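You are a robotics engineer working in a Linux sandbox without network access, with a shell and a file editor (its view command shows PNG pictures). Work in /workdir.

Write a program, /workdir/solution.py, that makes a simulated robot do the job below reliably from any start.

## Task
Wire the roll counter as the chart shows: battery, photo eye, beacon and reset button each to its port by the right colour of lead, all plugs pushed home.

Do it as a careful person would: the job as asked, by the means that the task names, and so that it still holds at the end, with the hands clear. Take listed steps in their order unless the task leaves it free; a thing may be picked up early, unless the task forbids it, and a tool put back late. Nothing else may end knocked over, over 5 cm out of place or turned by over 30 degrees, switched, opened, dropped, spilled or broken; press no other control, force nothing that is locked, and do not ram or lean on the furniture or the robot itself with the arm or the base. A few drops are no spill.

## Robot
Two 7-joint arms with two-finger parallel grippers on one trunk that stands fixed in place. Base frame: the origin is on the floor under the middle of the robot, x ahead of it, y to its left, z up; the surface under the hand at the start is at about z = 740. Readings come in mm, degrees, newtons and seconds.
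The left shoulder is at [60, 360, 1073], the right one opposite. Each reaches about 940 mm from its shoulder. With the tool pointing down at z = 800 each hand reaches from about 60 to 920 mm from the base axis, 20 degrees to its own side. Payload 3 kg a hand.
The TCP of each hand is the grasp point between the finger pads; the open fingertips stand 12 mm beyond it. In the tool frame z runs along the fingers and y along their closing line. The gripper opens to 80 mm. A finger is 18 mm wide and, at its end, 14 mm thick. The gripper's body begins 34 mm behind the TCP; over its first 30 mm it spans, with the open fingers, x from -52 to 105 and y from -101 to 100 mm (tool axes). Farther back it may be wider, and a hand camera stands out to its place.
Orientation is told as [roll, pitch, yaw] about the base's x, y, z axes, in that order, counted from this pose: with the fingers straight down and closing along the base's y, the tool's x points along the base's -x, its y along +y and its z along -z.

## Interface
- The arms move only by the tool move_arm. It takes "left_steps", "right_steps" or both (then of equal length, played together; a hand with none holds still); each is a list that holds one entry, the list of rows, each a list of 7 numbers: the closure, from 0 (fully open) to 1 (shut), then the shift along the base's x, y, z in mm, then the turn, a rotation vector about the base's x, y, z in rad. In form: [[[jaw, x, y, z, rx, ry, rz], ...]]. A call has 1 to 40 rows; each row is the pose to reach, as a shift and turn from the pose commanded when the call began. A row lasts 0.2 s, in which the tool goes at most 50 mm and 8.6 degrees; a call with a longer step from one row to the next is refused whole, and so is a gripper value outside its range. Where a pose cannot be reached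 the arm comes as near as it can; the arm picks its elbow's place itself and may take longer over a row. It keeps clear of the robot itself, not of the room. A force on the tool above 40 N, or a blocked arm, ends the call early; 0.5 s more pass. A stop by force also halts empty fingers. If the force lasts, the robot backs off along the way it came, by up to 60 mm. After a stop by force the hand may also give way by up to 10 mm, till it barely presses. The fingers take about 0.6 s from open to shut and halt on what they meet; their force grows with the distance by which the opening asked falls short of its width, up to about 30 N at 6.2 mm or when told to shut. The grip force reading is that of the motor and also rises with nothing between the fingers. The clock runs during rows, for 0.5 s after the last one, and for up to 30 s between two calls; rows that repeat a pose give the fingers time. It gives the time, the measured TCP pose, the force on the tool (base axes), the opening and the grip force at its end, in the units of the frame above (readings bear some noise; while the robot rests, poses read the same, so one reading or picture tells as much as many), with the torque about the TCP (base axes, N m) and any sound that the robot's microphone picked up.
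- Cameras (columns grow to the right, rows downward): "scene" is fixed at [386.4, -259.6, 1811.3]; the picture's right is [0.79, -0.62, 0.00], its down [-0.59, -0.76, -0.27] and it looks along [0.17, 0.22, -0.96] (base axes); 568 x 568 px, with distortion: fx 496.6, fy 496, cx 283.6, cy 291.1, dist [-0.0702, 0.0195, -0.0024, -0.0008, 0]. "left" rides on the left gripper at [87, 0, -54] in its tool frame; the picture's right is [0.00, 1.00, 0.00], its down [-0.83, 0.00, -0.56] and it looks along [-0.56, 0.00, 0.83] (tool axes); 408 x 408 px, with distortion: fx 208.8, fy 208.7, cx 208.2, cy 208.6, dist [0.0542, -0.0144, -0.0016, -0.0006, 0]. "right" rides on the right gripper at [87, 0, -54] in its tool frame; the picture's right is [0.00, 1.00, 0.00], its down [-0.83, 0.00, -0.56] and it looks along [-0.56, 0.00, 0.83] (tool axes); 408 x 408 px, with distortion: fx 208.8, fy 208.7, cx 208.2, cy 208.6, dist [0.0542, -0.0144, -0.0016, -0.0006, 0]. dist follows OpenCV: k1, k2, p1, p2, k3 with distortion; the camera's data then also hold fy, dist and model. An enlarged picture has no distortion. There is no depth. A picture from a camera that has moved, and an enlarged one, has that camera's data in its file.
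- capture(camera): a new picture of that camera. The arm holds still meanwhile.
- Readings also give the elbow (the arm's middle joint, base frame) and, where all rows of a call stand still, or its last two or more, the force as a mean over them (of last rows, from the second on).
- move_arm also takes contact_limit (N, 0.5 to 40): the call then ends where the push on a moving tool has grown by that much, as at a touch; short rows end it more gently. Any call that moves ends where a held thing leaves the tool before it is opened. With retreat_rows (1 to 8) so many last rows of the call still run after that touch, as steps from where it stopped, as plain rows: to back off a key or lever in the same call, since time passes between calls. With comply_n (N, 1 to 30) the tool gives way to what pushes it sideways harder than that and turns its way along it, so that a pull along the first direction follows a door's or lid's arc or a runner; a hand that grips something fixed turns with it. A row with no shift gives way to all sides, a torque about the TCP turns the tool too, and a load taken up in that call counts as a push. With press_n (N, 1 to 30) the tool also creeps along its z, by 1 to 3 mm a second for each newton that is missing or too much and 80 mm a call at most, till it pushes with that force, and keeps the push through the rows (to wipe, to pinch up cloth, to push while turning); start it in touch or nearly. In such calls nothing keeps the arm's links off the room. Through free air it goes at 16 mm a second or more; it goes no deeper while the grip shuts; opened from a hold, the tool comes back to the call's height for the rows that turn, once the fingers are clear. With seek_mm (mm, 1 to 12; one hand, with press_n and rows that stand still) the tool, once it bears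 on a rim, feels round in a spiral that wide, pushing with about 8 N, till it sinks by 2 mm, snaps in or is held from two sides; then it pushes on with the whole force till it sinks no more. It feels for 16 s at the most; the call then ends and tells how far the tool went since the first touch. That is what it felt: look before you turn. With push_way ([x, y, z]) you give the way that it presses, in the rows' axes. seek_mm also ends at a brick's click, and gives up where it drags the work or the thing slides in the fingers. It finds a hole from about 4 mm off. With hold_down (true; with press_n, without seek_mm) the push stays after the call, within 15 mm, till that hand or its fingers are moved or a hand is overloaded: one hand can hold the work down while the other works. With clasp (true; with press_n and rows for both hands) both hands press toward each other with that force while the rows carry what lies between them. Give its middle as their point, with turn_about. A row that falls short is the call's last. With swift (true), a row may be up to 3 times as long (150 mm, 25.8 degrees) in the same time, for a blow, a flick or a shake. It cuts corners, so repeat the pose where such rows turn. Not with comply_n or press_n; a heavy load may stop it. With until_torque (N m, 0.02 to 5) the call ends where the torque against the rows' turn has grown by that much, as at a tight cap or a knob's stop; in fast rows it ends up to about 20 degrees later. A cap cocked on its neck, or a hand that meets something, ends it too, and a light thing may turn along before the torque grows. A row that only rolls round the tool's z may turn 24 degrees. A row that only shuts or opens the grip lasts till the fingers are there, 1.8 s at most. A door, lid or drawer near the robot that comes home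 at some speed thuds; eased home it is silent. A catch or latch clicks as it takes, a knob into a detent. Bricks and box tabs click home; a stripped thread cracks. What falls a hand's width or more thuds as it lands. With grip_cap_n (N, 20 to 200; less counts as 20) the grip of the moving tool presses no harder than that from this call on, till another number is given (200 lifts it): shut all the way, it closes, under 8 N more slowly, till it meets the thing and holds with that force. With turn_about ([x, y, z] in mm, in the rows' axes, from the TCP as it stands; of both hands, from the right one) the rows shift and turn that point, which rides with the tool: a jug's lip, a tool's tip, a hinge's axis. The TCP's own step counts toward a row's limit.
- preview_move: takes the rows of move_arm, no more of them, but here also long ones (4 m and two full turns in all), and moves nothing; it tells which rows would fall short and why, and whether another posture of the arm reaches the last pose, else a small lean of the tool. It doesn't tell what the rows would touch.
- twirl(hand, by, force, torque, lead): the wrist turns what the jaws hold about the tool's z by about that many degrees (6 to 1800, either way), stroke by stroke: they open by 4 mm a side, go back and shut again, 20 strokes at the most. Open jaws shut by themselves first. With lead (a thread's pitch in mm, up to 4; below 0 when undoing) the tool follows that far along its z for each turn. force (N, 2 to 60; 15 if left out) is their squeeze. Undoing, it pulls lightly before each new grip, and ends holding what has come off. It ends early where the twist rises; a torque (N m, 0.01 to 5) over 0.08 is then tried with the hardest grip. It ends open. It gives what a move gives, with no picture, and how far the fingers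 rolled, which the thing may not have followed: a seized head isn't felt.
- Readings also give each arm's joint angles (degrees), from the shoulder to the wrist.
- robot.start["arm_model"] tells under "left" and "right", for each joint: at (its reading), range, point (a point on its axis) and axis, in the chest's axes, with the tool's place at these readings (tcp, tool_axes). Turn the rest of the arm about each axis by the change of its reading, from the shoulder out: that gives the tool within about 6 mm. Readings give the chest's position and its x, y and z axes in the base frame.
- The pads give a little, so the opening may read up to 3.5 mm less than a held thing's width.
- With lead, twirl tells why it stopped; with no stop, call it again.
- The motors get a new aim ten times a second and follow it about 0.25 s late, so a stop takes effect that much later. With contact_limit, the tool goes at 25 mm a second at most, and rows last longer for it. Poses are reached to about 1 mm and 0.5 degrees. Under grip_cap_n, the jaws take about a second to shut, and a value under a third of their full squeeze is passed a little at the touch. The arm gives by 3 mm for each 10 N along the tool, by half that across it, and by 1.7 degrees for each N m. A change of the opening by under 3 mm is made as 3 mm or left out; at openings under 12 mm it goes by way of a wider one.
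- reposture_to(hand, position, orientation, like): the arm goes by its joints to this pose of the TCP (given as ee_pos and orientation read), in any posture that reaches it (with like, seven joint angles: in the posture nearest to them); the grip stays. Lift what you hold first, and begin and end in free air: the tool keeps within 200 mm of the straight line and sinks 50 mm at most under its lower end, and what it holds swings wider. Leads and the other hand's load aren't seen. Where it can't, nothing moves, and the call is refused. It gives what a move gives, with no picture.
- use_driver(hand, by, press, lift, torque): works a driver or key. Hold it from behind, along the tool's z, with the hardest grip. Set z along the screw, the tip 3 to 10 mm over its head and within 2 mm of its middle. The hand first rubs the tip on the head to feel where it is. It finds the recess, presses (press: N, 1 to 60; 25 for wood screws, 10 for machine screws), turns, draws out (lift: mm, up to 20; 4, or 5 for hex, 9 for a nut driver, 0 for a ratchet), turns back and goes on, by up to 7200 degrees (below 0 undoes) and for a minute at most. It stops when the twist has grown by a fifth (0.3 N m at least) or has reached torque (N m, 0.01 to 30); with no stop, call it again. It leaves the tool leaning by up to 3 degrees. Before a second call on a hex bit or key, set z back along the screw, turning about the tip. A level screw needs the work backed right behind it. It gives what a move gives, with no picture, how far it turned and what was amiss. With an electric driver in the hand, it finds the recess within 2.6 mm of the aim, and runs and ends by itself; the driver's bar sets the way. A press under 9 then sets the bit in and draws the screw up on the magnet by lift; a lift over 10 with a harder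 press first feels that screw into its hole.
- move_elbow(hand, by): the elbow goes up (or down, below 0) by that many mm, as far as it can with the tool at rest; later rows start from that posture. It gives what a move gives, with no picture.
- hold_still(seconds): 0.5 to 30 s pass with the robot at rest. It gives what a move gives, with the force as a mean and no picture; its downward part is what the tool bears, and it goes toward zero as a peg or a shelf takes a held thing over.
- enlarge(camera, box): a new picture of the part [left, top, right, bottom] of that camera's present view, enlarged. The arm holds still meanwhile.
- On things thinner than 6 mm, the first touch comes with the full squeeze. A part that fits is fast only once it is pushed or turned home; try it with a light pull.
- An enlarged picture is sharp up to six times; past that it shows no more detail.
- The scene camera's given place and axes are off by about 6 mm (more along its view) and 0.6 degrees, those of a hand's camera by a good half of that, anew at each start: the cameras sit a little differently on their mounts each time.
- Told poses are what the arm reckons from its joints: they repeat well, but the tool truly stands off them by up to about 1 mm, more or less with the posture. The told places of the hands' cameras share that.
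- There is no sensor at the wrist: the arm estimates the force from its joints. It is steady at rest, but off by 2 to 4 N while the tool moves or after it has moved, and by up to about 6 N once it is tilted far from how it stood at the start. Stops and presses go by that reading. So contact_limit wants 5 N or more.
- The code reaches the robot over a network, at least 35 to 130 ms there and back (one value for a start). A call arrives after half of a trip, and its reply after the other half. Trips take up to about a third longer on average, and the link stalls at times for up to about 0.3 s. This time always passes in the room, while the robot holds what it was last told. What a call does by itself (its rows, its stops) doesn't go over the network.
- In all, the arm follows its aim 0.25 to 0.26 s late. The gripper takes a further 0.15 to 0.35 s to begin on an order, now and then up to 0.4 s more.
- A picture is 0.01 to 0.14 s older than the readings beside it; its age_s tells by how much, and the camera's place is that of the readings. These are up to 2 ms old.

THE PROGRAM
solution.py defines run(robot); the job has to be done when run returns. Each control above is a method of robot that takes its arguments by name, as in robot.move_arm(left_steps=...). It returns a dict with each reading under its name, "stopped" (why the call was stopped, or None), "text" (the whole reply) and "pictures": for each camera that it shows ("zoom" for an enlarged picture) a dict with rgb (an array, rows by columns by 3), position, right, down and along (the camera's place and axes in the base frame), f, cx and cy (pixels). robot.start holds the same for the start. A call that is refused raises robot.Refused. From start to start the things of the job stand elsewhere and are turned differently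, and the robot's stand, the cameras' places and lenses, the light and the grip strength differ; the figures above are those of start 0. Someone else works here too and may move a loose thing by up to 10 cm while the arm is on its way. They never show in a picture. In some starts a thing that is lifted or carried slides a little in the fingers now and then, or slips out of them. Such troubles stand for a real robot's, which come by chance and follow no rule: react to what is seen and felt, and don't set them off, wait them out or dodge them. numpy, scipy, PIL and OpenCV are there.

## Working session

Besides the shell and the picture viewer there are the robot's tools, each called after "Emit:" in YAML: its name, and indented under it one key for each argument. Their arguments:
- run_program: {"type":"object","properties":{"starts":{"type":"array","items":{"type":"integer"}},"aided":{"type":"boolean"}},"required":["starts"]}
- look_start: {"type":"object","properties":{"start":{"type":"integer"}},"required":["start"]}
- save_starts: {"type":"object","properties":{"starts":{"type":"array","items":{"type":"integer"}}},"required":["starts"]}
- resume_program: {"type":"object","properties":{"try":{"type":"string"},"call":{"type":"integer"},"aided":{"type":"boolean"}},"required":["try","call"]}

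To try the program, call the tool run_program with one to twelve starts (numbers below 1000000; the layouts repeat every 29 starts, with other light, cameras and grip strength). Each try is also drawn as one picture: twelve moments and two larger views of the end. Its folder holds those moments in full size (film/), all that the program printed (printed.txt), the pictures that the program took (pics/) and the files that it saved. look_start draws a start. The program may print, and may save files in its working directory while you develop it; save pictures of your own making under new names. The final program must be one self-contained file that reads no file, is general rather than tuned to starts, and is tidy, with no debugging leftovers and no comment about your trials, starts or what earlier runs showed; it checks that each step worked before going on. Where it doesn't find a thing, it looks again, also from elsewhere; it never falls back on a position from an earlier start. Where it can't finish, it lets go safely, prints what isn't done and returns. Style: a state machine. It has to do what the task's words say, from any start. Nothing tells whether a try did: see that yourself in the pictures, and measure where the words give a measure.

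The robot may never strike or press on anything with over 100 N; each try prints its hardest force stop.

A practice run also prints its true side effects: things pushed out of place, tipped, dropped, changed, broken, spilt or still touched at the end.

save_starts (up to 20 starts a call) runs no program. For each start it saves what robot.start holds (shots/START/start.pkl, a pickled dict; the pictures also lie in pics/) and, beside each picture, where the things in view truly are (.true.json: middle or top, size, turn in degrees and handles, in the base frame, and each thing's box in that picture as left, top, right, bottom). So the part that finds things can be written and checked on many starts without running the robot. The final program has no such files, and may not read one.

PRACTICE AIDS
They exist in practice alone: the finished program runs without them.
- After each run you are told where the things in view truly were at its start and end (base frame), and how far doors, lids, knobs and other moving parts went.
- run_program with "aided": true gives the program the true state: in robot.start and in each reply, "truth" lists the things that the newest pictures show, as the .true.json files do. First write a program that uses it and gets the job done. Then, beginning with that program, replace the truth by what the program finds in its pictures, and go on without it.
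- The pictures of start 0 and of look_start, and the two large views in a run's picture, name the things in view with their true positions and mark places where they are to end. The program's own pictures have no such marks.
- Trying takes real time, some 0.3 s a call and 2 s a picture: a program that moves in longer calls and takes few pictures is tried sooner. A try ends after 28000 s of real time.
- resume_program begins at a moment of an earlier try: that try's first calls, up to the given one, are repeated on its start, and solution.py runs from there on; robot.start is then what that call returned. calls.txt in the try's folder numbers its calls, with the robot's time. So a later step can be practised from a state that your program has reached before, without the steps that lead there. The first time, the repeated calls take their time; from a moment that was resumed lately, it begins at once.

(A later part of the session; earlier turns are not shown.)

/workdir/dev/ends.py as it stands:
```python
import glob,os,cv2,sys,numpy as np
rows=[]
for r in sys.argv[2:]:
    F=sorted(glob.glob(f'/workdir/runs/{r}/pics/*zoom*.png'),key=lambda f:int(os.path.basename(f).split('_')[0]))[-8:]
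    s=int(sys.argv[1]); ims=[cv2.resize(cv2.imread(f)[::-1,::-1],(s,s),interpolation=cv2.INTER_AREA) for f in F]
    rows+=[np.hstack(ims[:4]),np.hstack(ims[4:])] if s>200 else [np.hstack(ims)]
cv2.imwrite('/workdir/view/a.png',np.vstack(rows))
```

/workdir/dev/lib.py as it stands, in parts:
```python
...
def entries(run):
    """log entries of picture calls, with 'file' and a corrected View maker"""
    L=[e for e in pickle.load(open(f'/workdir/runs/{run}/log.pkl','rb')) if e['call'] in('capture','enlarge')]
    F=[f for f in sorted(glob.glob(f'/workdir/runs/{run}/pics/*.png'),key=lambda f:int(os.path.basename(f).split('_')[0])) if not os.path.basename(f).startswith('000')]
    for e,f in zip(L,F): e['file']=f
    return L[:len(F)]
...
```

Emit:
run_program:
  starts: [113228,433935,240445,894934,153572,466869,827214,607106,584809,85885]

```text
start 113228: the program ran to its end; ended at 384 s after 288 calls; force stops 0; side effects: none; picture: runs/039_start113228/film.png
truly, at the start (base frame, mm): blue lead middle [744.0, -487.0, 743.0]; blue plug middle [848.0, -432.0, 747.0], turned -73.0 degrees; blue plug middle [861.0, -474.0, 747.0], turned -73.0 degrees; red lead middle [545.0, 250.0, 743.0]; red plug middle [655.0, 286.0, 747.0], turned -82.0 degrees; red plug middle [661.0, 243.0, 747.0], turned -82.0 degrees; green lead middle [720.0, -327.0, 743.0]; green plug middle [843.0, -311.0, 747.0], turned -119.0 degrees; green plug middle [822.0, -350.0, 747.0], turned -119.0 degrees; yellow lead middle [804.0, 368.0, 743.0]; yellow plug middle [919.0, 340.0, 747.0], turned -114.0 degrees; yellow plug middle [901.0, 300.0, 747.0], turned -114.0 degrees
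truly, at the end (base frame, mm): blue lead middle [609.0, -88.0, 770.0]; blue plug middle [697.0, -193.0, 780.0], turned -90.0 degrees; blue plug middle [697.0, 18.0, 780.0], turned -90.0 degrees; red lead middle [614.0, 73.0, 761.0]; red plug middle [695.0, -27.0, 780.0], turned -90.0 degrees; red plug middle [695.0, 175.0, 780.0], turned -90.0 degrees; green lead middle [618.0, -178.0, 766.0]; green plug middle [705.0, -275.0, 780.0], turned -90.0 degrees; green plug middle [705.0, -72.0, 780.0], turned -90.0 degrees; yellow lead middle [608.0, -10.0, 769.0]; yellow plug middle [697.0, -117.0, 780.0], turned -90.0 degrees; yellow plug middle [697.0, 93.0, 780.0], turned -89.0 degrees

start 433935: the program ran to its end; ended at 394 s after 285 calls; force stops 0; side effects: none; picture: runs/039_start433935/film.png
truly, at the start (base frame, mm): blue lead middle [703.0, -533.0, 743.0]; blue plug middle [821.0, -525.0, 747.0], turned -98.0 degrees; blue plug middle [815.0, -568.0, 747.0], turned -98.0 degrees; red lead middle [566.0, 297.0, 743.0]; red plug middle [675.0, 258.0, 747.0], turned -121.0 degrees; red plug middle [653.0, 220.0, 747.0], turned -121.0 degrees; green lead middle [691.0, -444.0, 743.0]; green plug middle [806.0, -395.0, 747.0], turned -76.0 degrees; green plug middle [817.0, -438.0, 747.0], turned -77.0 degrees; yellow lead middle [685.0, 380.0, 743.0]; yellow plug middle [803.0, 376.0, 747.0], turned -102.0 degrees; yellow plug middle [793.0, 333.0, 747.0], turned -102.0 degrees
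truly, at the end (base frame, mm): blue lead middle [610.0, -137.0, 769.0]; blue plug middle [697.0, -243.0, 780.0], turned -90.0 degrees; blue plug middle [697.0, -32.0, 780.0], turned -90.0 degrees; red lead middle [614.0, 23.0, 761.0]; red plug middle [695.0, -77.0, 780.0], turned -90.0 degrees; red plug middle [695.0, 125.0, 780.0], turned -90.0 degrees; green lead middle [607.0, -224.0, 770.0]; green plug middle [705.0, -325.0, 780.0], turned -90.0 degrees; green plug middle [705.0, -122.0, 780.0], turned -90.0 degrees; yellow lead middle [609.0, -61.0, 768.0]; yellow plug middle [697.0, -167.0, 780.0], turned -90.0 degrees; yellow plug middle [697.0, 43.0, 780.0], turned -89.0 degrees

start 240445: the program ran to its end; ended at 537 s after 366 calls; force stops 0; side effects: none; picture: runs/039_start240445/film.png
truly, at the start (base frame, mm): blue lead middle [782.0, -412.0, 743.0]; blue plug middle [891.0, -367.0, 747.0], turned -78.0 degrees; blue plug middle [900.0, -410.0, 747.0], turned -78.0 degrees; red lead middle [831.0, 287.0, 744.0]; red plug middle [917.0, 342.0, 747.0], turned -69.0 degrees; red plug middle [932.0, 302.0, 747.0], turned -69.0 degrees; green lead middle [690.0, -301.0, 743.0]; green plug middle [815.0, -281.0, 747.0], turned -91.0 degrees; green plug middle [814.0, -325.0, 747.0], turned -91.0 degrees; yellow lead middle [737.0, 440.0, 743.0]; yellow plug middle [823.0, 521.0, 747.0], turned -57.0 degrees; yellow plug middle [846.0, 484.0, 747.0], turned -57.0 degrees
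truly, at the end (base frame, mm): blue lead middle [613.0, 13.0, 766.0]; blue plug middle [697.0, -93.0, 780.0], turned -90.0 degrees; blue plug middle [697.0, 118.0, 780.0], turned -90.0 degrees; red lead middle [601.0, 172.0, 757.0]; red plug middle [695.0, 275.0, 780.0], turned -89.0 degrees; red plug middle [695.0, 73.0, 780.0], turned -90.0 degrees; green lead middle [607.0, -75.0, 770.0]; green plug middle [705.0, -175.0, 780.0], turned -90.0 degrees; green plug middle [705.0, 28.0, 780.0], turned -90.0 degrees; yellow lead middle [614.0, 89.0, 767.0]; yellow plug middle [697.0, -17.0, 780.0], turned -90.0 degrees; yellow plug middle [697.0, 193.0, 780.0], turned -90.0 degrees

start 894934: the program ran to its end; ended at 392 s after 294 calls; force stops 0; side effects: none; picture: runs/039_start894934/film.png
truly, at the start (base frame, mm): blue lead middle [799.0, -233.0, 743.0]; blue plug middle [918.0, -211.0, 747.0], turned -101.0 degrees; blue plug middle [910.0, -254.0, 747.0], turned -101.0 degrees; red lead middle [605.0, 388.0, 743.0]; red plug middle [716.0, 419.0, 747.0], turned -85.0 degrees; red plug middle [720.0, 376.0, 747.0], turned -85.0 degrees; green lead middle [541.0, -262.0, 743.0]; green plug middle [666.0, -245.0, 747.0], turned -92.0 degrees; green plug middle [664.0, -289.0, 747.0], turned -92.0 degrees; yellow lead middle [724.0, 457.0, 743.0]; yellow plug middle [841.0, 465.0, 747.0], turned -95.0 degrees; yellow plug middle [837.0, 421.0, 747.0], turned -95.0 degrees
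truly, at the end (base frame, mm): blue lead middle [610.0, 15.0, 769.0]; blue plug middle [697.0, -93.0, 780.0], turned -90.0 degrees; blue plug middle [697.0, 118.0, 780.0], turned -90.0 degrees; red lead middle [615.0, 170.0, 766.0]; red plug middle [695.0, 73.0, 780.0], turned -90.0 degrees; red plug middle [695.0, 275.0, 780.0], turned -90.0 degrees; green lead middle [611.0, -72.0, 766.0]; green plug middle [705.0, -175.0, 780.0], turned -90.0 degrees; green plug middle [705.0, 28.0, 780.0], turned -90.0 degrees; yellow lead middle [601.0, 97.0, 768.0]; yellow plug middle [697.0, -17.0, 780.0], turned -90.0 degrees; yellow plug middle [697.0, 193.0, 780.0], turned -90.0 degrees

start 153572: the program ran to its end; ended at 342 s after 256 calls; force stops 0; side effects: none; picture: runs/039_start153572/film.png
truly, at the start (base frame, mm): blue lead middle [797.0, -304.0, 743.0]; blue plug middle [907.0, -260.0, 747.0], turned -79.0 degrees; blue plug middle [915.0, -303.0, 747.0], turned -79.0 degrees; red lead middle [744.0, 446.0, 743.0]; red plug middle [855.0, 478.0, 747.0], turned -84.0 degrees; red plug middle [860.0, 435.0, 747.0], turned -84.0 degrees; green lead middle [601.0, -238.0, 743.0]; green plug middle [722.0, -202.0, 747.0], turned -84.0 degrees; green plug middle [727.0, -246.0, 747.0], turned -84.0 degrees; yellow lead middle [579.0, 551.0, 743.0]; yellow plug middle [697.0, 562.0, 747.0], turned -95.0 degrees; yellow plug middle [693.0, 518.0, 747.0], turned -95.0 degrees
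truly, at the end (base frame, mm): blue lead middle [612.0, 62.0, 767.0]; blue plug middle [697.0, -43.0, 780.0], turned -90.0 degrees; blue plug middle [697.0, 167.0, 780.0], turned -90.0 degrees; red lead middle [614.0, 223.0, 761.0]; red plug middle [695.0, 123.0, 780.0], turned -90.0 degrees; red plug middle [695.0, 325.0, 780.0], turned -90.0 degrees; green lead middle [608.0, -23.0, 769.0]; green plug middle [705.0, -125.0, 780.0], turned -90.0 degrees; green plug middle [705.0, 78.0, 780.0], turned -90.0 degrees; yellow lead middle [612.0, 139.0, 765.0]; yellow plug middle [697.0, 33.0, 780.0], turned -90.0 degrees; yellow plug middle [697.0, 243.0, 780.0], turned -89.0 degrees

start 466869: the program ran to its end; ended at 406 s after 316 calls; force stops 0; side effects: none; picture: runs/039_start466869/film.png
truly, at the start (base frame, mm): blue lead middle [744.0, -500.0, 743.0]; blue plug middle [861.0, -501.0, 747.0], turned -100.0 degrees; blue plug middle [855.0, -543.0, 747.0], turned -102.0 degrees; red lead middle [563.0, 275.0, 743.0]; red plug middle [667.0, 231.0, 747.0], turned -121.0 degrees; red plug middle [648.0, 194.0, 747.0], turned -125.0 degrees; green lead middle [713.0, -401.0, 743.0]; green plug middle [848.0, -414.0, 747.0], turned -100.0 degrees; green plug middle [819.0, -445.0, 747.0], turned -100.0 degrees; yellow lead middle [606.0, 343.0, 743.0]; yellow plug middle [725.0, 332.0, 747.0], turned -103.0 degrees; yellow plug middle [712.0, 299.0, 747.0], turned -105.0 degrees
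truly, at the end (base frame, mm): blue lead middle [609.0, -138.0, 770.0]; blue plug middle [697.0, -243.0, 780.0], turned -90.0 degrees; blue plug middle [697.0, -33.0, 780.0], turned -90.0 degrees; red lead middle [614.0, 19.0, 765.0]; red plug middle [695.0, -77.0, 780.0], turned -90.0 degrees; red plug middle [695.0, 125.0, 780.0], turned -89.0 degrees; green lead middle [613.0, -222.0, 765.0]; green plug middle [705.0, -325.0, 780.0], turned -90.0 degrees; green plug middle [705.0, -122.0, 780.0], turned -90.0 degrees; yellow lead middle [601.0, -53.0, 768.0]; yellow plug middle [697.0, -167.0, 780.0], turned -90.0 degrees; yellow plug middle [697.0, 43.0, 780.0], turned -90.0 degrees

start 827214: the program ran to its end; ended at 559 s after 399 calls; force stops 0; side effects: none; picture: runs/039_start827214/film.png
truly, at the start (base frame, mm): blue lead middle [651.0, -547.0, 743.0]; blue plug middle [768.0, -527.0, 747.0], turned -91.0 degrees; blue plug middle [767.0, -570.0, 747.0], turned -91.0 degrees; red lead middle [670.0, 227.0, 743.0]; red plug middle [785.0, 237.0, 747.0], turned -96.0 degrees; red plug middle [781.0, 193.0, 747.0], turned -96.0 degrees; green lead middle [779.0, -367.0, 743.0]; green plug middle [883.0, -312.0, 747.0], turned -113.0 degrees; green plug middle [865.0, -353.0, 747.0], turned -113.0 degrees; yellow lead middle [792.0, 267.0, 743.0]; yellow plug middle [866.0, 233.0, 747.0], turned -79.0 degrees; yellow plug middle [874.0, 189.0, 747.0], turned -79.0 degrees
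truly, at the end (base frame, mm): blue lead middle [610.0, -138.0, 769.0]; blue plug middle [697.0, -243.0, 780.0], turned -90.0 degrees; red lead middle [612.0, 24.0, 762.0]; red plug middle [695.0, -77.0, 780.0], turned -91.0 degrees; red plug middle [695.0, 125.0, 780.0], turned -89.0 degrees; green lead middle [619.0, -225.0, 766.0]; green plug middle [705.0, -325.0, 780.0], turned -90.0 degrees; green plug middle [705.0, -122.0, 780.0], turned -90.0 degrees; yellow lead middle [622.0, -59.0, 767.0]; yellow plug middle [697.0, -167.0, 780.0], turned -90.0 degrees; yellow plug middle [697.0, 43.0, 780.0], turned -89.0 degrees

start 607106: the program ran to its end; ended at 385 s after 284 calls; force stops 0; side effects: none; picture: runs/039_start607106/film.png
truly, at the start (base frame, mm): blue lead middle [830.0, -425.0, 743.0]; blue plug middle [914.0, -341.0, 747.0], turned -56.0 degrees; blue plug middle [938.0, -377.0, 747.0], turned -56.0 degrees; red lead middle [552.0, 327.0, 743.0]; red plug middle [665.0, 301.0, 747.0], turned -113.0 degrees; red plug middle [648.0, 261.0, 747.0], turned -113.0 degrees; green lead middle [695.0, -380.0, 743.0]; green plug middle [813.0, -335.0, 747.0], turned -79.0 degrees; green plug middle [821.0, -378.0, 747.0], turned -79.0 degrees; yellow lead middle [710.0, 406.0, 743.0]; yellow plug middle [827.0, 423.0, 747.0], turned -92.0 degrees; yellow plug middle [825.0, 379.0, 747.0], turned -92.0 degrees
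truly, at the end (base frame, mm): blue lead middle [608.0, -38.0, 770.0]; blue plug middle [697.0, -143.0, 780.0], turned -91.0 degrees; blue plug middle [697.0, 68.0, 780.0], turned -90.0 degrees; red lead middle [613.0, 123.0, 760.0]; red plug middle [695.0, 23.0, 779.0], turned -90.0 degrees; red plug middle [694.0, 225.0, 779.0], turned -90.0 degrees; green lead middle [606.0, -125.0, 770.0]; green plug middle [705.0, -225.0, 780.0], turned -90.0 degrees; green plug middle [705.0, -22.0, 780.0], turned -90.0 degrees; yellow lead middle [612.0, 39.0, 766.0]; yellow plug middle [697.0, -67.0, 780.0], turned -90.0 degrees; yellow plug middle [697.0, 143.0, 780.0], turned -90.0 degrees

start 584809: the program ran to its end; ended at 515 s after 339 calls; force stops 0; side effects: none; picture: runs/039_start584809/film.png
truly, at the start (base frame, mm): blue lead middle [628.0, -430.0, 743.0]; blue plug middle [745.0, -412.0, 747.0], turned -92.0 degrees; blue plug middle [744.0, -456.0, 747.0], turned -92.0 degrees; red lead middle [771.0, 275.0, 743.0]; red plug middle [865.0, 292.0, 747.0], turned -62.0 degrees; red plug middle [886.0, 253.0, 747.0], turned -62.0 degrees; green lead middle [754.0, -288.0, 743.0]; green plug middle [881.0, -304.0, 747.0], turned -125.0 degrees; green plug middle [855.0, -340.0, 747.0], turned -125.0 degrees; yellow lead middle [701.0, 388.0, 743.0]; yellow plug middle [786.0, 471.0, 747.0], turned -56.0 degrees; yellow plug middle [810.0, 434.0, 747.0], turned -56.0 degrees
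truly, at the end (base frame, mm): blue lead middle [612.0, -37.0, 768.0]; blue plug middle [697.0, -143.0, 780.0], turned -90.0 degrees; blue plug middle [697.0, 67.0, 780.0], turned -90.0 degrees; red lead middle [617.0, 121.0, 761.0]; red plug middle [695.0, 22.0, 780.0], turned -90.0 degrees; red plug middle [695.0, 225.0, 780.0], turned -90.0 degrees; green lead middle [613.0, -119.0, 766.0]; green plug middle [705.0, -225.0, 780.0], turned -90.0 degrees; green plug middle [705.0, -22.0, 780.0], turned -90.0 degrees; yellow lead middle [610.0, 39.0, 767.0]; yellow plug middle [697.0, -67.0, 780.0], turned -90.0 degrees; yellow plug middle [697.0, 143.0, 780.0], turned -90.0 degrees

start 85885: the program ran to its end; ended at 496 s after 358 calls; force stops 0; side effects: none; picture: runs/039_start85885/film.png
truly, at the start (base frame, mm): blue lead middle [591.0, -362.0, 743.0]; blue plug middle [703.0, -325.0, 747.0], turned -83.0 degrees; blue plug middle [709.0, -369.0, 747.0], turned -83.0 degrees; red lead middle [720.0, 389.0, 743.0]; red plug middle [834.0, 410.0, 747.0], turned -89.0 degrees; red plug middle [833.0, 366.0, 747.0], turned -90.0 degrees; green lead middle [697.0, -287.0, 743.0]; green plug middle [805.0, -229.0, 747.0], turned -65.0 degrees; green plug middle [824.0, -269.0, 747.0], turned -65.0 degrees; yellow lead middle [680.0, 408.0, 745.0]; yellow plug middle [759.0, 499.0, 747.0], turned -51.0 degrees; yellow plug middle [785.0, 458.0, 747.0], turned -52.0 degrees
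truly, at the end (base frame, mm): blue lead middle [611.0, 13.0, 768.0]; blue plug middle [697.0, -93.0, 780.0], turned -90.0 degrees; blue plug middle [697.0, 118.0, 780.0], turned -90.0 degrees; red lead middle [614.0, 173.0, 762.0]; red plug middle [695.0, 73.0, 780.0], turned -90.0 degrees; red plug middle [695.0, 275.0, 780.0], turned -90.0 degrees; green lead middle [608.0, -74.0, 771.0]; green plug middle [705.0, -175.0, 780.0], turned -90.0 degrees; green plug middle [705.0, 28.0, 780.0], turned -90.0 degrees; yellow lead middle [613.0, 87.0, 767.0]; yellow plug middle [697.0, 193.0, 780.0], turned 90.0 degrees; yellow plug middle [697.0, -17.0, 780.0], turned 90.0 degrees
```

```bash
cd /workdir; md5sum solution.py dev/final_039.py; wc -c runs/039_*/printed.txt; ls -d runs/039_*; python3 dev/ends.py 160 $(cd runs; ls -d 039_*)
```

```text
03bdaae1f5f0d752561faf8dac2f8f5c  solution.py
03bdaae1f5f0d752561faf8dac2f8f5c  dev/final_039.py
0 runs/039_start113228/printed.txt
0 runs/039_start153572/printed.txt
0 runs/039_start240445/printed.txt
0 runs/039_start433935/printed.txt
0 runs/039_start466869/printed.txt
0 runs/039_start584809/printed.txt
0 runs/039_start607106/printed.txt
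0 runs/039_start827214/printed.txt
0 runs/039_start85885/printed.txt
0 runs/039_start894934/printed.txt
0 total
runs/039_start113228
runs/039_start153572
runs/039_start240445
runs/039_start433935
runs/039_start466869
runs/039_start584809
runs/039_start607106
runs/039_start827214
runs/039_start85885
runs/039_start894934
```

View /workdir/view/a.png

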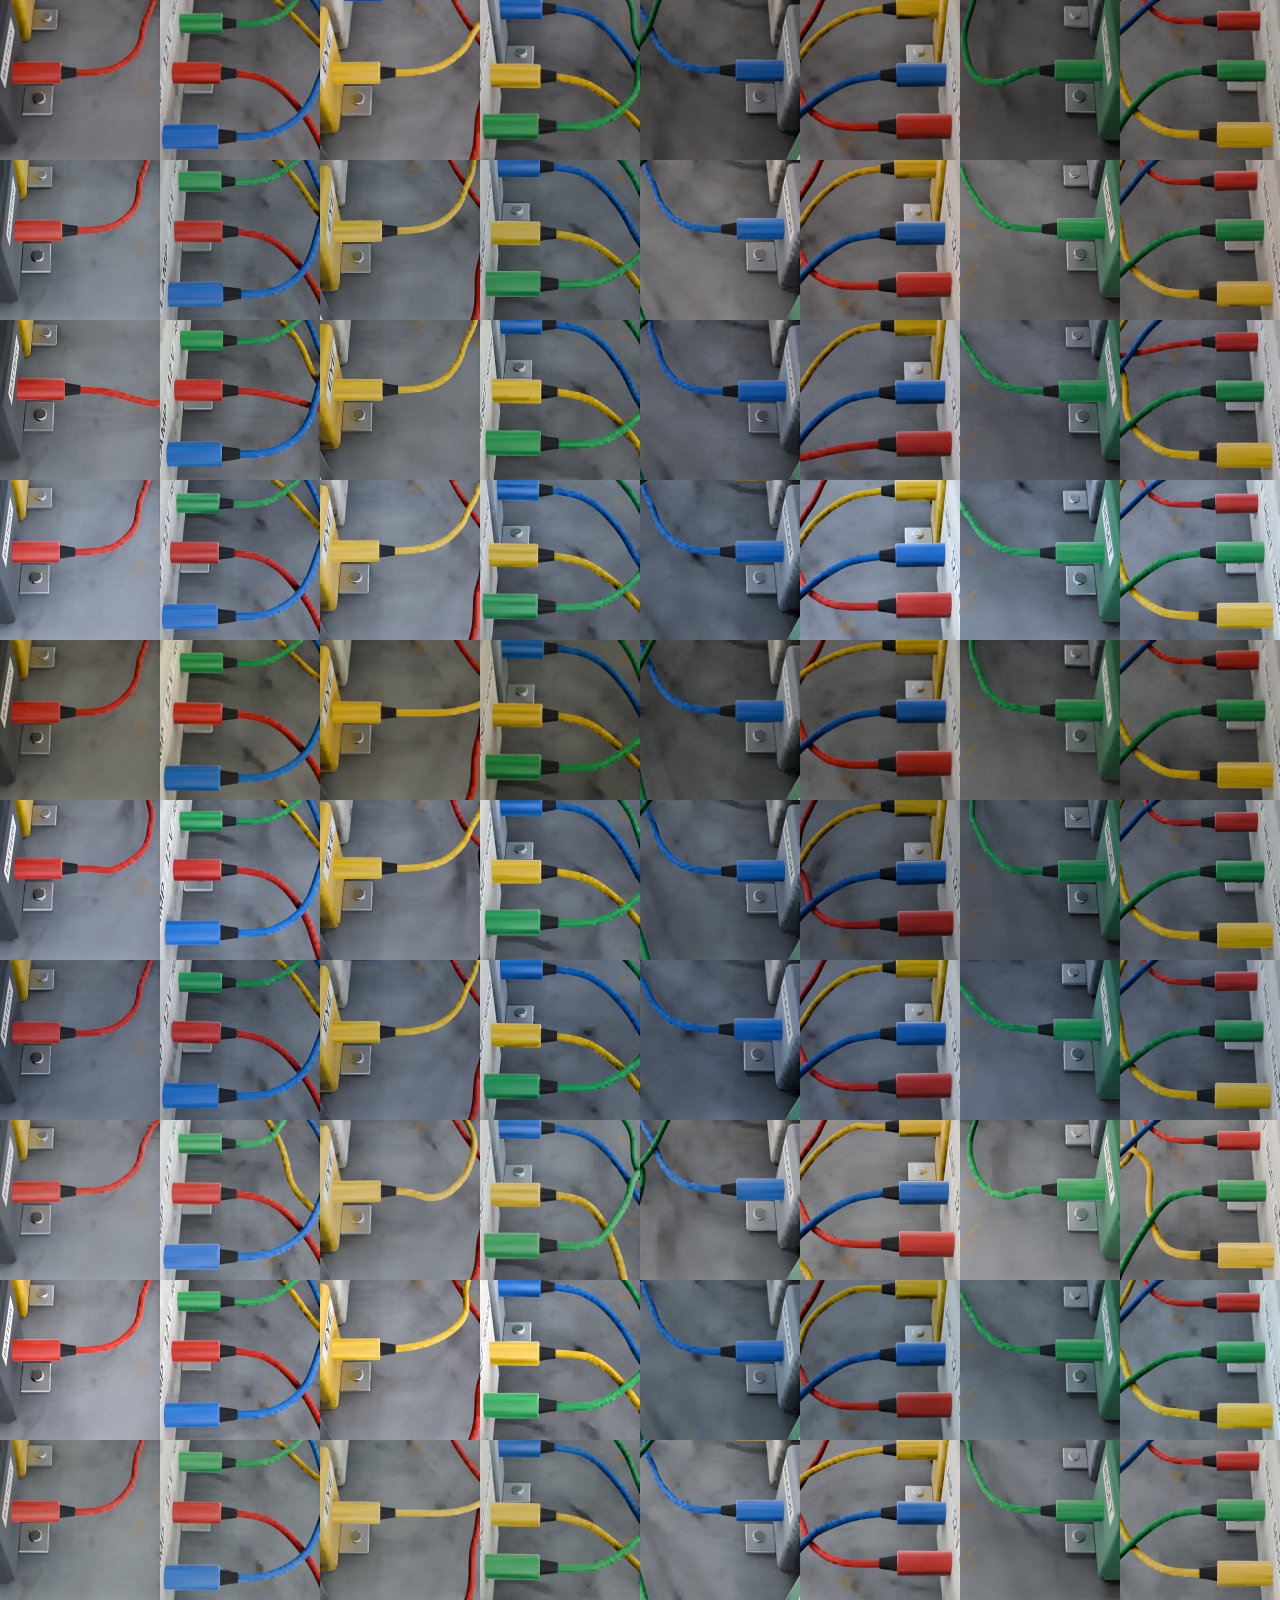

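Emit:
run_program:
  starts: [242711,199549,764258,167923,714501,390826,318220,41485,359068,846785]

```text
start 242711: the program ran to its end; ended at 1068 s after 756 calls; force stops 0; side effects: none; picture: runs/040_start242711/film.png
truly, at the start (base frame, mm): blue lead middle [754.0, -509.0, 743.0]; blue plug middle [844.0, -433.0, 747.0], turned -61.0 degrees; blue plug middle [866.0, -472.0, 747.0], turned -61.0 degrees; red lead middle [646.0, 302.0, 743.0]; red plug middle [752.0, 349.0, 747.0], turned -77.0 degrees; red plug middle [762.0, 306.0, 747.0], turned -77.0 degrees; green lead middle [605.0, -273.0, 743.0]; green plug middle [724.0, -315.0, 747.0], turned -120.0 degrees; green plug middle [701.0, -354.0, 747.0], turned -120.0 degrees; yellow lead middle [761.0, 373.0, 743.0]; yellow plug middle [840.0, 358.0, 747.0], turned -66.0 degrees; yellow plug middle [858.0, 318.0, 747.0], turned -66.0 degrees
truly, at the end (base frame, mm): blue lead middle [609.0, -37.0, 772.0]; blue plug middle [697.0, -143.0, 780.0], turned -90.0 degrees; blue plug middle [697.0, 67.0, 780.0], turned -90.0 degrees; red lead middle [613.0, 123.0, 763.0]; red plug middle [695.0, 23.0, 780.0], turned -91.0 degrees; red plug middle [695.0, 225.0, 780.0], turned -89.0 degrees; green lead middle [610.0, -123.0, 768.0]; green plug middle [705.0, -225.0, 780.0], turned -90.0 degrees; green plug middle [705.0, -23.0, 780.0], turned -90.0 degrees; yellow lead middle [609.0, 37.0, 771.0]; yellow plug middle [697.0, -68.0, 780.0], turned -90.0 degrees; yellow plug middle [697.0, 143.0, 780.0], turned -90.0 degrees

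start 199549: the program ran to its end; ended at 458 s after 337 calls; force stops 0; side effects: none; picture: runs/040_start199549/film.png
truly, at the start (base frame, mm): blue lead middle [622.0, -419.0, 743.0]; blue plug middle [739.0, -404.0, 747.0], turned -94.0 degrees; blue plug middle [736.0, -448.0, 747.0], turned -94.0 degrees; red lead middle [738.0, 290.0, 744.0]; red plug middle [848.0, 299.0, 747.0], turned -85.0 degrees; red plug middle [852.0, 256.0, 747.0], turned -85.0 degrees; green lead middle [719.0, -290.0, 743.0]; green plug middle [845.0, -308.0, 747.0], turned -112.0 degrees; green plug middle [828.0, -348.0, 747.0], turned -112.0 degrees; yellow lead middle [775.0, 331.0, 743.0]; yellow plug middle [876.0, 393.0, 747.0], turned -69.0 degrees; yellow plug middle [891.0, 352.0, 747.0], turned -69.0 degrees
truly, at the end (base frame, mm): blue lead middle [611.0, -37.0, 768.0]; blue plug middle [697.0, -143.0, 780.0], turned -90.0 degrees; blue plug middle [697.0, 68.0, 780.0], turned -90.0 degrees; red lead middle [615.0, 123.0, 761.0]; red plug middle [695.0, 23.0, 780.0], turned -90.0 degrees; red plug middle [695.0, 225.0, 780.0], turned -90.0 degrees; green lead middle [613.0, -121.0, 765.0]; green plug middle [705.0, -225.0, 780.0], turned -90.0 degrees; green plug middle [705.0, -22.0, 780.0], turned -90.0 degrees; yellow lead middle [610.0, 40.0, 767.0]; yellow plug middle [697.0, -67.0, 780.0], turned -90.0 degrees; yellow plug middle [697.0, 143.0, 780.0], turned -90.0 degrees

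start 764258: the program ran to its end; ended at 649 s after 465 calls; force stops 1, the hardest at 40 N; side effects: none; picture: runs/040_start764258/film.png
truly, at the start (base frame, mm): blue lead middle [796.0, -353.0, 743.0]; blue plug middle [900.0, -305.0, 747.0], turned -113.0 degrees; blue plug middle [883.0, -346.0, 747.0], turned -113.0 degrees; red lead middle [796.0, 331.0, 743.0]; red plug middle [911.0, 326.0, 747.0], turned -103.0 degrees; red plug middle [902.0, 284.0, 747.0], turned -103.0 degrees; green lead middle [616.0, -353.0, 743.0]; green plug middle [737.0, -315.0, 747.0], turned -83.0 degrees; green plug middle [742.0, -359.0, 747.0], turned -83.0 degrees; yellow lead middle [627.0, 368.0, 743.0]; yellow plug middle [714.0, 449.0, 747.0], turned -58.0 degrees; yellow plug middle [737.0, 411.0, 747.0], turned -58.0 degrees
truly, at the end (base frame, mm): blue lead middle [616.0, -35.0, 770.0]; blue plug middle [697.0, -143.0, 780.0], turned -90.0 degrees; blue plug middle [697.0, 68.0, 780.0], turned -90.0 degrees; red lead middle [614.0, 119.0, 766.0]; red plug middle [695.0, 23.0, 780.0], turned -90.0 degrees; red plug middle [695.0, 225.0, 780.0], turned -90.0 degrees; green lead middle [610.0, -123.0, 768.0]; green plug middle [705.0, -225.0, 780.0], turned -90.0 degrees; green plug middle [705.0, -22.0, 780.0], turned -90.0 degrees; yellow lead middle [600.0, 47.0, 768.0]; yellow plug middle [697.0, -67.0, 780.0], turned -90.0 degrees; yellow plug middle [697.0, 143.0, 780.0], turned -90.0 degrees

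start 167923: the program ran to its end; ended at 501 s after 347 calls; force stops 0; side effects: none; picture: runs/040_start167923/film.png
truly, at the start (base frame, mm): blue lead middle [621.0, -462.0, 743.0]; blue plug middle [710.0, -384.0, 747.0], turned -59.0 degrees; blue plug middle [732.0, -421.0, 747.0], turned -59.0 degrees; red lead middle [619.0, 425.0, 743.0]; red plug middle [731.0, 395.0, 747.0], turned -116.0 degrees; red plug middle [711.0, 356.0, 747.0], turned -116.0 degrees; green lead middle [778.0, -226.0, 743.0]; green plug middle [904.0, -214.0, 747.0], turned -116.0 degrees; green plug middle [885.0, -253.0, 747.0], turned -116.0 degrees; yellow lead middle [757.0, 356.0, 747.0]; yellow plug middle [874.0, 365.0, 747.0], turned -97.0 degrees; yellow plug middle [868.0, 322.0, 747.0], turned -97.0 degrees
truly, at the end (base frame, mm): blue lead middle [611.0, 12.0, 769.0]; blue plug middle [697.0, -93.0, 780.0], turned -90.0 degrees; blue plug middle [697.0, 117.0, 780.0], turned -90.0 degrees; red lead middle [615.0, 173.0, 761.0]; red plug middle [695.0, 73.0, 780.0], turned -90.0 degrees; red plug middle [695.0, 275.0, 780.0], turned -90.0 degrees; green lead middle [614.0, -69.0, 764.0]; green plug middle [705.0, -175.0, 780.0], turned -90.0 degrees; green plug middle [705.0, 28.0, 780.0], turned -90.0 degrees; yellow lead middle [612.0, 90.0, 768.0]; yellow plug middle [697.0, -17.0, 780.0], turned -90.0 degrees; yellow plug middle [697.0, 193.0, 780.0], turned -90.0 degrees

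start 714501: the program ran to its end; ended at 1054 s after 708 calls; force stops 0; side effects: none; picture: runs/040_start714501/film.png
truly, at the start (base frame, mm): blue lead middle [622.0, -494.0, 743.0]; blue plug middle [739.0, -476.0, 747.0], turned -92.0 degrees; blue plug middle [737.0, -520.0, 747.0], turned -92.0 degrees; red lead middle [572.0, 238.0, 743.0]; red plug middle [673.0, 295.0, 747.0], turned -71.0 degrees; red plug middle [687.0, 253.0, 747.0], turned -71.0 degrees; green lead middle [806.0, -314.0, 743.0]; green plug middle [925.0, -284.0, 747.0], turned -116.0 degrees; green plug middle [905.0, -324.0, 747.0], turned -116.0 degrees; yellow lead middle [623.0, 452.0, 743.0]; yellow plug middle [733.0, 410.0, 747.0], turned -121.0 degrees; yellow plug middle [710.0, 373.0, 747.0], turned -121.0 degrees
truly, at the end (base frame, mm): blue lead middle [609.0, -88.0, 770.0]; blue plug middle [697.0, -193.0, 780.0], turned -90.0 degrees; blue plug middle [697.0, 18.0, 780.0], turned -90.0 degrees; red lead middle [614.0, 73.0, 761.0]; red plug middle [695.0, -27.0, 780.0], turned -90.0 degrees; red plug middle [695.0, 175.0, 780.0], turned -90.0 degrees; green lead middle [604.0, -159.0, 771.0]; green plug middle [700.0, -240.0, 747.0], turned 109.0 degrees; green plug middle [705.0, -72.0, 780.0], turned -90.0 degrees; yellow lead middle [613.0, -11.0, 765.0]; yellow plug middle [697.0, -117.0, 780.0], turned -90.0 degrees; yellow plug middle [697.0, 93.0, 780.0], turned -90.0 degrees
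Not done: the green lead was not found to be home in the reset button socket.

start 390826: the program ran to its end; ended at 346 s after 267 calls; force stops 0; side effects: none; picture: runs/040_start390826/film.png
truly, at the start (base frame, mm): blue lead middle [534.0, -443.0, 742.0]; blue plug middle [650.0, -421.0, 747.0], turned -90.0 degrees; blue plug middle [650.0, -465.0, 747.0], turned -90.0 degrees; red lead middle [546.0, 300.0, 743.0]; red plug middle [660.0, 281.0, 747.0], turned -110.0 degrees; red plug middle [644.0, 240.0, 747.0], turned -110.0 degrees; green lead middle [773.0, -428.0, 743.0]; green plug middle [856.0, -333.0, 747.0], turned -51.0 degrees; green plug middle [883.0, -368.0, 747.0], turned -51.0 degrees; yellow lead middle [685.0, 323.0, 743.0]; yellow plug middle [803.0, 330.0, 747.0], turned -97.0 degrees; yellow plug middle [798.0, 287.0, 747.0], turned -97.0 degrees
truly, at the end (base frame, mm): blue lead middle [610.0, -38.0, 769.0]; blue plug middle [697.0, -143.0, 780.0], turned -90.0 degrees; blue plug middle [697.0, 68.0, 780.0], turned -90.0 degrees; red lead middle [614.0, 123.0, 761.0]; red plug middle [695.0, 23.0, 780.0], turned -90.0 degrees; red plug middle [695.0, 225.0, 780.0], turned -90.0 degrees; green lead middle [610.0, -122.0, 767.0]; green plug middle [705.0, -225.0, 780.0], turned -90.0 degrees; green plug middle [705.0, -22.0, 780.0], turned -90.0 degrees; yellow lead middle [611.0, 40.0, 767.0]; yellow plug middle [697.0, -67.0, 780.0], turned -90.0 degrees; yellow plug middle [697.0, 143.0, 780.0], turned -90.0 degrees

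start 318220: the program ran to its end; ended at 404 s after 296 calls; force stops 0; side effects: none; picture: runs/040_start318220/film.png
truly, at the start (base frame, mm): blue lead middle [813.0, -393.0, 744.0]; blue plug middle [905.0, -325.0, 747.0], turned -57.0 degrees; blue plug middle [929.0, -362.0, 747.0], turned -57.0 degrees; red lead middle [571.0, 350.0, 743.0]; red plug middle [686.0, 340.0, 747.0], turned -106.0 degrees; red plug middle [674.0, 298.0, 747.0], turned -106.0 degrees; green lead middle [698.0, -361.0, 743.0]; green plug middle [821.0, -336.0, 747.0], turned -89.0 degrees; green plug middle [822.0, -380.0, 747.0], turned -89.0 degrees; yellow lead middle [629.0, 443.0, 743.0]; yellow plug middle [746.0, 455.0, 747.0], turned -95.0 degrees; yellow plug middle [742.0, 411.0, 747.0], turned -95.0 degrees
truly, at the end (base frame, mm): blue lead middle [613.0, -39.0, 768.0]; blue plug middle [697.0, -143.0, 780.0], turned -90.0 degrees; blue plug middle [697.0, 67.0, 780.0], turned -90.0 degrees; red lead middle [614.0, 123.0, 761.0]; red plug middle [695.0, 23.0, 780.0], turned -91.0 degrees; red plug middle [695.0, 225.0, 780.0], turned -90.0 degrees; green lead middle [611.0, -122.0, 766.0]; green plug middle [705.0, -225.0, 780.0], turned -90.0 degrees; green plug middle [705.0, -22.0, 780.0], turned -90.0 degrees; yellow lead middle [610.0, 40.0, 768.0]; yellow plug middle [697.0, -67.0, 780.0], turned -90.0 degrees; yellow plug middle [697.0, 143.0, 780.0], turned -90.0 degrees

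start 41485: the program ran to its end; ended at 460 s after 323 calls; force stops 0; side effects: none; picture: runs/040_start41485/film.png
truly, at the start (base frame, mm): blue lead middle [770.0, -466.0, 744.0]; blue plug middle [889.0, -449.0, 747.0], turned -93.0 degrees; blue plug middle [882.0, -492.0, 747.0], turned -91.0 degrees; red lead middle [593.0, 277.0, 743.0]; red plug middle [703.0, 241.0, 747.0], turned -119.0 degrees; red plug middle [682.0, 203.0, 747.0], turned -119.0 degrees; green lead middle [749.0, -427.0, 744.0]; green plug middle [860.0, -365.0, 747.0], turned -70.0 degrees; green plug middle [873.0, -407.0, 747.0], turned -71.0 degrees; yellow lead middle [802.0, 222.0, 743.0]; yellow plug middle [884.0, 304.0, 747.0], turned -54.0 degrees; yellow plug middle [910.0, 269.0, 747.0], turned -54.0 degrees
truly, at the end (base frame, mm): blue lead middle [611.0, -137.0, 770.0]; blue plug middle [697.0, -243.0, 780.0], turned -90.0 degrees; blue plug middle [697.0, -33.0, 780.0], turned -90.0 degrees; red lead middle [614.0, 23.0, 760.0]; red plug middle [695.0, -77.0, 780.0], turned -90.0 degrees; red plug middle [695.0, 125.0, 780.0], turned -90.0 degrees; green lead middle [616.0, -222.0, 767.0]; green plug middle [705.0, -123.0, 780.0], turned 90.0 degrees; green plug middle [705.0, -325.0, 780.0], turned 90.0 degrees; yellow lead middle [606.0, -60.0, 770.0]; yellow plug middle [697.0, -167.0, 780.0], turned -90.0 degrees; yellow plug middle [697.0, 43.0, 780.0], turned -89.0 degrees

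start 359068: the program ran to its end; ended at 404 s after 294 calls; force stops 0; side effects: none; picture: runs/040_start359068/film.png
truly, at the start (base frame, mm): blue lead middle [764.0, -319.0, 743.0]; blue plug middle [866.0, -258.0, 747.0], turned -70.0 degrees; blue plug middle [880.0, -300.0, 747.0], turned -70.0 degrees; red lead middle [777.0, 318.0, 743.0]; red plug middle [893.0, 314.0, 747.0], turned -103.0 degrees; red plug middle [883.0, 271.0, 747.0], turned -103.0 degrees; green lead middle [684.0, -393.0, 744.0]; green plug middle [782.0, -314.0, 747.0], turned -56.0 degrees; green plug middle [799.0, -347.0, 747.0], turned -59.0 degrees; yellow lead middle [709.0, 454.0, 743.0]; yellow plug middle [825.0, 474.0, 747.0], turned -91.0 degrees; yellow plug middle [824.0, 430.0, 747.0], turned -91.0 degrees
truly, at the end (base frame, mm): blue lead middle [619.0, -35.0, 766.0]; blue plug middle [697.0, -143.0, 780.0], turned -90.0 degrees; blue plug middle [697.0, 68.0, 780.0], turned -90.0 degrees; red lead middle [614.0, 123.0, 761.0]; red plug middle [695.0, 23.0, 780.0], turned -90.0 degrees; red plug middle [695.0, 225.0, 780.0], turned -90.0 degrees; green lead middle [631.0, -110.0, 773.0]; green plug middle [705.0, -23.0, 780.0], turned -89.0 degrees; green plug middle [705.0, -224.0, 780.0], turned 89.0 degrees; yellow lead middle [613.0, 38.0, 764.0]; yellow plug middle [697.0, -67.0, 780.0], turned -90.0 degrees; yellow plug middle [697.0, 143.0, 780.0], turned -89.0 degrees

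start 846785: the program ran to its end; ended at 444 s after 309 calls; force stops 0; side effects: none; picture: runs/040_start846785/film.png
truly, at the start (base frame, mm): blue lead middle [616.0, -457.0, 743.0]; blue plug middle [728.0, -494.0, 747.0], turned -119.0 degrees; blue plug middle [707.0, -532.0, 747.0], turned -119.0 degrees; red lead middle [596.0, 190.0, 743.0]; red plug middle [693.0, 254.0, 747.0], turned -68.0 degrees; red plug middle [710.0, 213.0, 747.0], turned -68.0 degrees; green lead middle [783.0, -447.0, 743.0]; green plug middle [885.0, -380.0, 747.0], turned -67.0 degrees; green plug middle [902.0, -421.0, 747.0], turned -67.0 degrees; yellow lead middle [761.0, 264.0, 743.0]; yellow plug middle [868.0, 224.0, 747.0], turned -115.0 degrees; yellow plug middle [850.0, 184.0, 747.0], turned -115.0 degrees
truly, at the end (base frame, mm): blue lead middle [609.0, -138.0, 770.0]; blue plug middle [697.0, -243.0, 780.0], turned -90.0 degrees; blue plug middle [697.0, -32.0, 780.0], turned -90.0 degrees; red lead middle [614.0, 20.0, 765.0]; red plug middle [695.0, -77.0, 780.0], turned -90.0 degrees; red plug middle [695.0, 125.0, 779.0], turned -89.0 degrees; green lead middle [609.0, -230.0, 774.0]; green plug middle [705.0, -325.0, 780.0], turned -90.0 degrees; green plug middle [705.0, -122.0, 780.0], turned -90.0 degrees; yellow lead middle [600.0, -52.0, 768.0]; yellow plug middle [697.0, -167.0, 780.0], turned -90.0 degrees; yellow plug middle [697.0, 43.0, 780.0], turned -90.0 degrees
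```

```bash
cd /workdir; md5sum solution.py
cat > dev/surv.py <<'EOF'
"""surv.py run from to size cols [all]: montage of a run's whole views (or all pictures) -> view/a.png"""
import glob, os, sys, cv2, numpy as np
run, a, b, s, cols = sys.argv[1], *map(int, sys.argv[2:6])
num = lambda f: int(os.path.basename(f).split('_')[0])
F = sorted([f for f in glob.glob(f'/workdir/runs/{run}/pics/*.png') if a <= num(f) <= b and (len(sys.argv) > 6 or 'zoom' not in f)], key=num)
print(len(F))
ims = []
for f in F:
    im = cv2.resize(cv2.imread(f)[::-1, ::-1], (s, s), interpolation=cv2.INTER_AREA).copy()
    cv2.putText(im, os.path.basename(f)[:-4], (3, 14), 0, 0.5, (0, 255, 255), 1); ims.append(im)
while len(ims) % cols: ims.append(ims[0] * 0)
cv2.imwrite('/workdir/view/a.png', np.vstack([np.hstack(ims[i:i + cols]) for i in range(0, len(ims), cols)]))
EOF
ls runs/040_start714501/pics/*.png | xargs -n1 basename | sed 's/.png//' | tr '\n' ' ' | cut -c1-1500; python3 dev/surv.py 040_start714501 200 400 260 6 all
```

```text
03bdaae1f5f0d752561faf8dac2f8f5c  solution.py
000_left 000_right 000_scene 011_left 016_left 020_left 028_right 033_right 037_right 045_left 046_zoom 050_zoom 062_zoom 072_left 073_zoom 077_zoom 087_zoom 098_left 099_zoom 103_zoom 115_zoom 125_left 126_zoom 142_left 143_zoom 147_zoom 156_zoom 169_right 170_zoom 174_zoom 184_zoom 186_zoom 192_zoom 194_zoom 201_zoom 203_zoom 213_right 214_zoom 217_zoom 226_zoom 228_zoom 234_zoom 236_zoom 242_zoom 244_zoom 255_right 256_zoom 270_right 271_zoom 274_zoom 284_zoom 286_zoom 292_zoom 294_zoom 306_zoom 310_right 311_zoom 315_zoom 323_zoom 325_zoom 331_zoom 333_zoom 345_zoom 350_zoom 354_zoom 358_zoom 365_zoom 369_zoom 373_zoom 384_zoom 395_zoom 405_zoom 416_zoom 426_zoom 437_zoom 447_zoom 458_zoom 468_zoom 479_zoom 489_zoom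 500_zoom 510_zoom 521_zoom 531_zoom 542_zoom 552_zoom 562_zoom 573_zoom 583_zoom 593_zoom 604_zoom 614_zoom 625_zoom 635_zoom 645_zoom 656_zoom 666_zoom 676_zoom 687_zoom 697_zoom 707_zoom 717_zoom 728_zoom 738_zoom 748_zoom 759_zoom 763_zoom 
37
```

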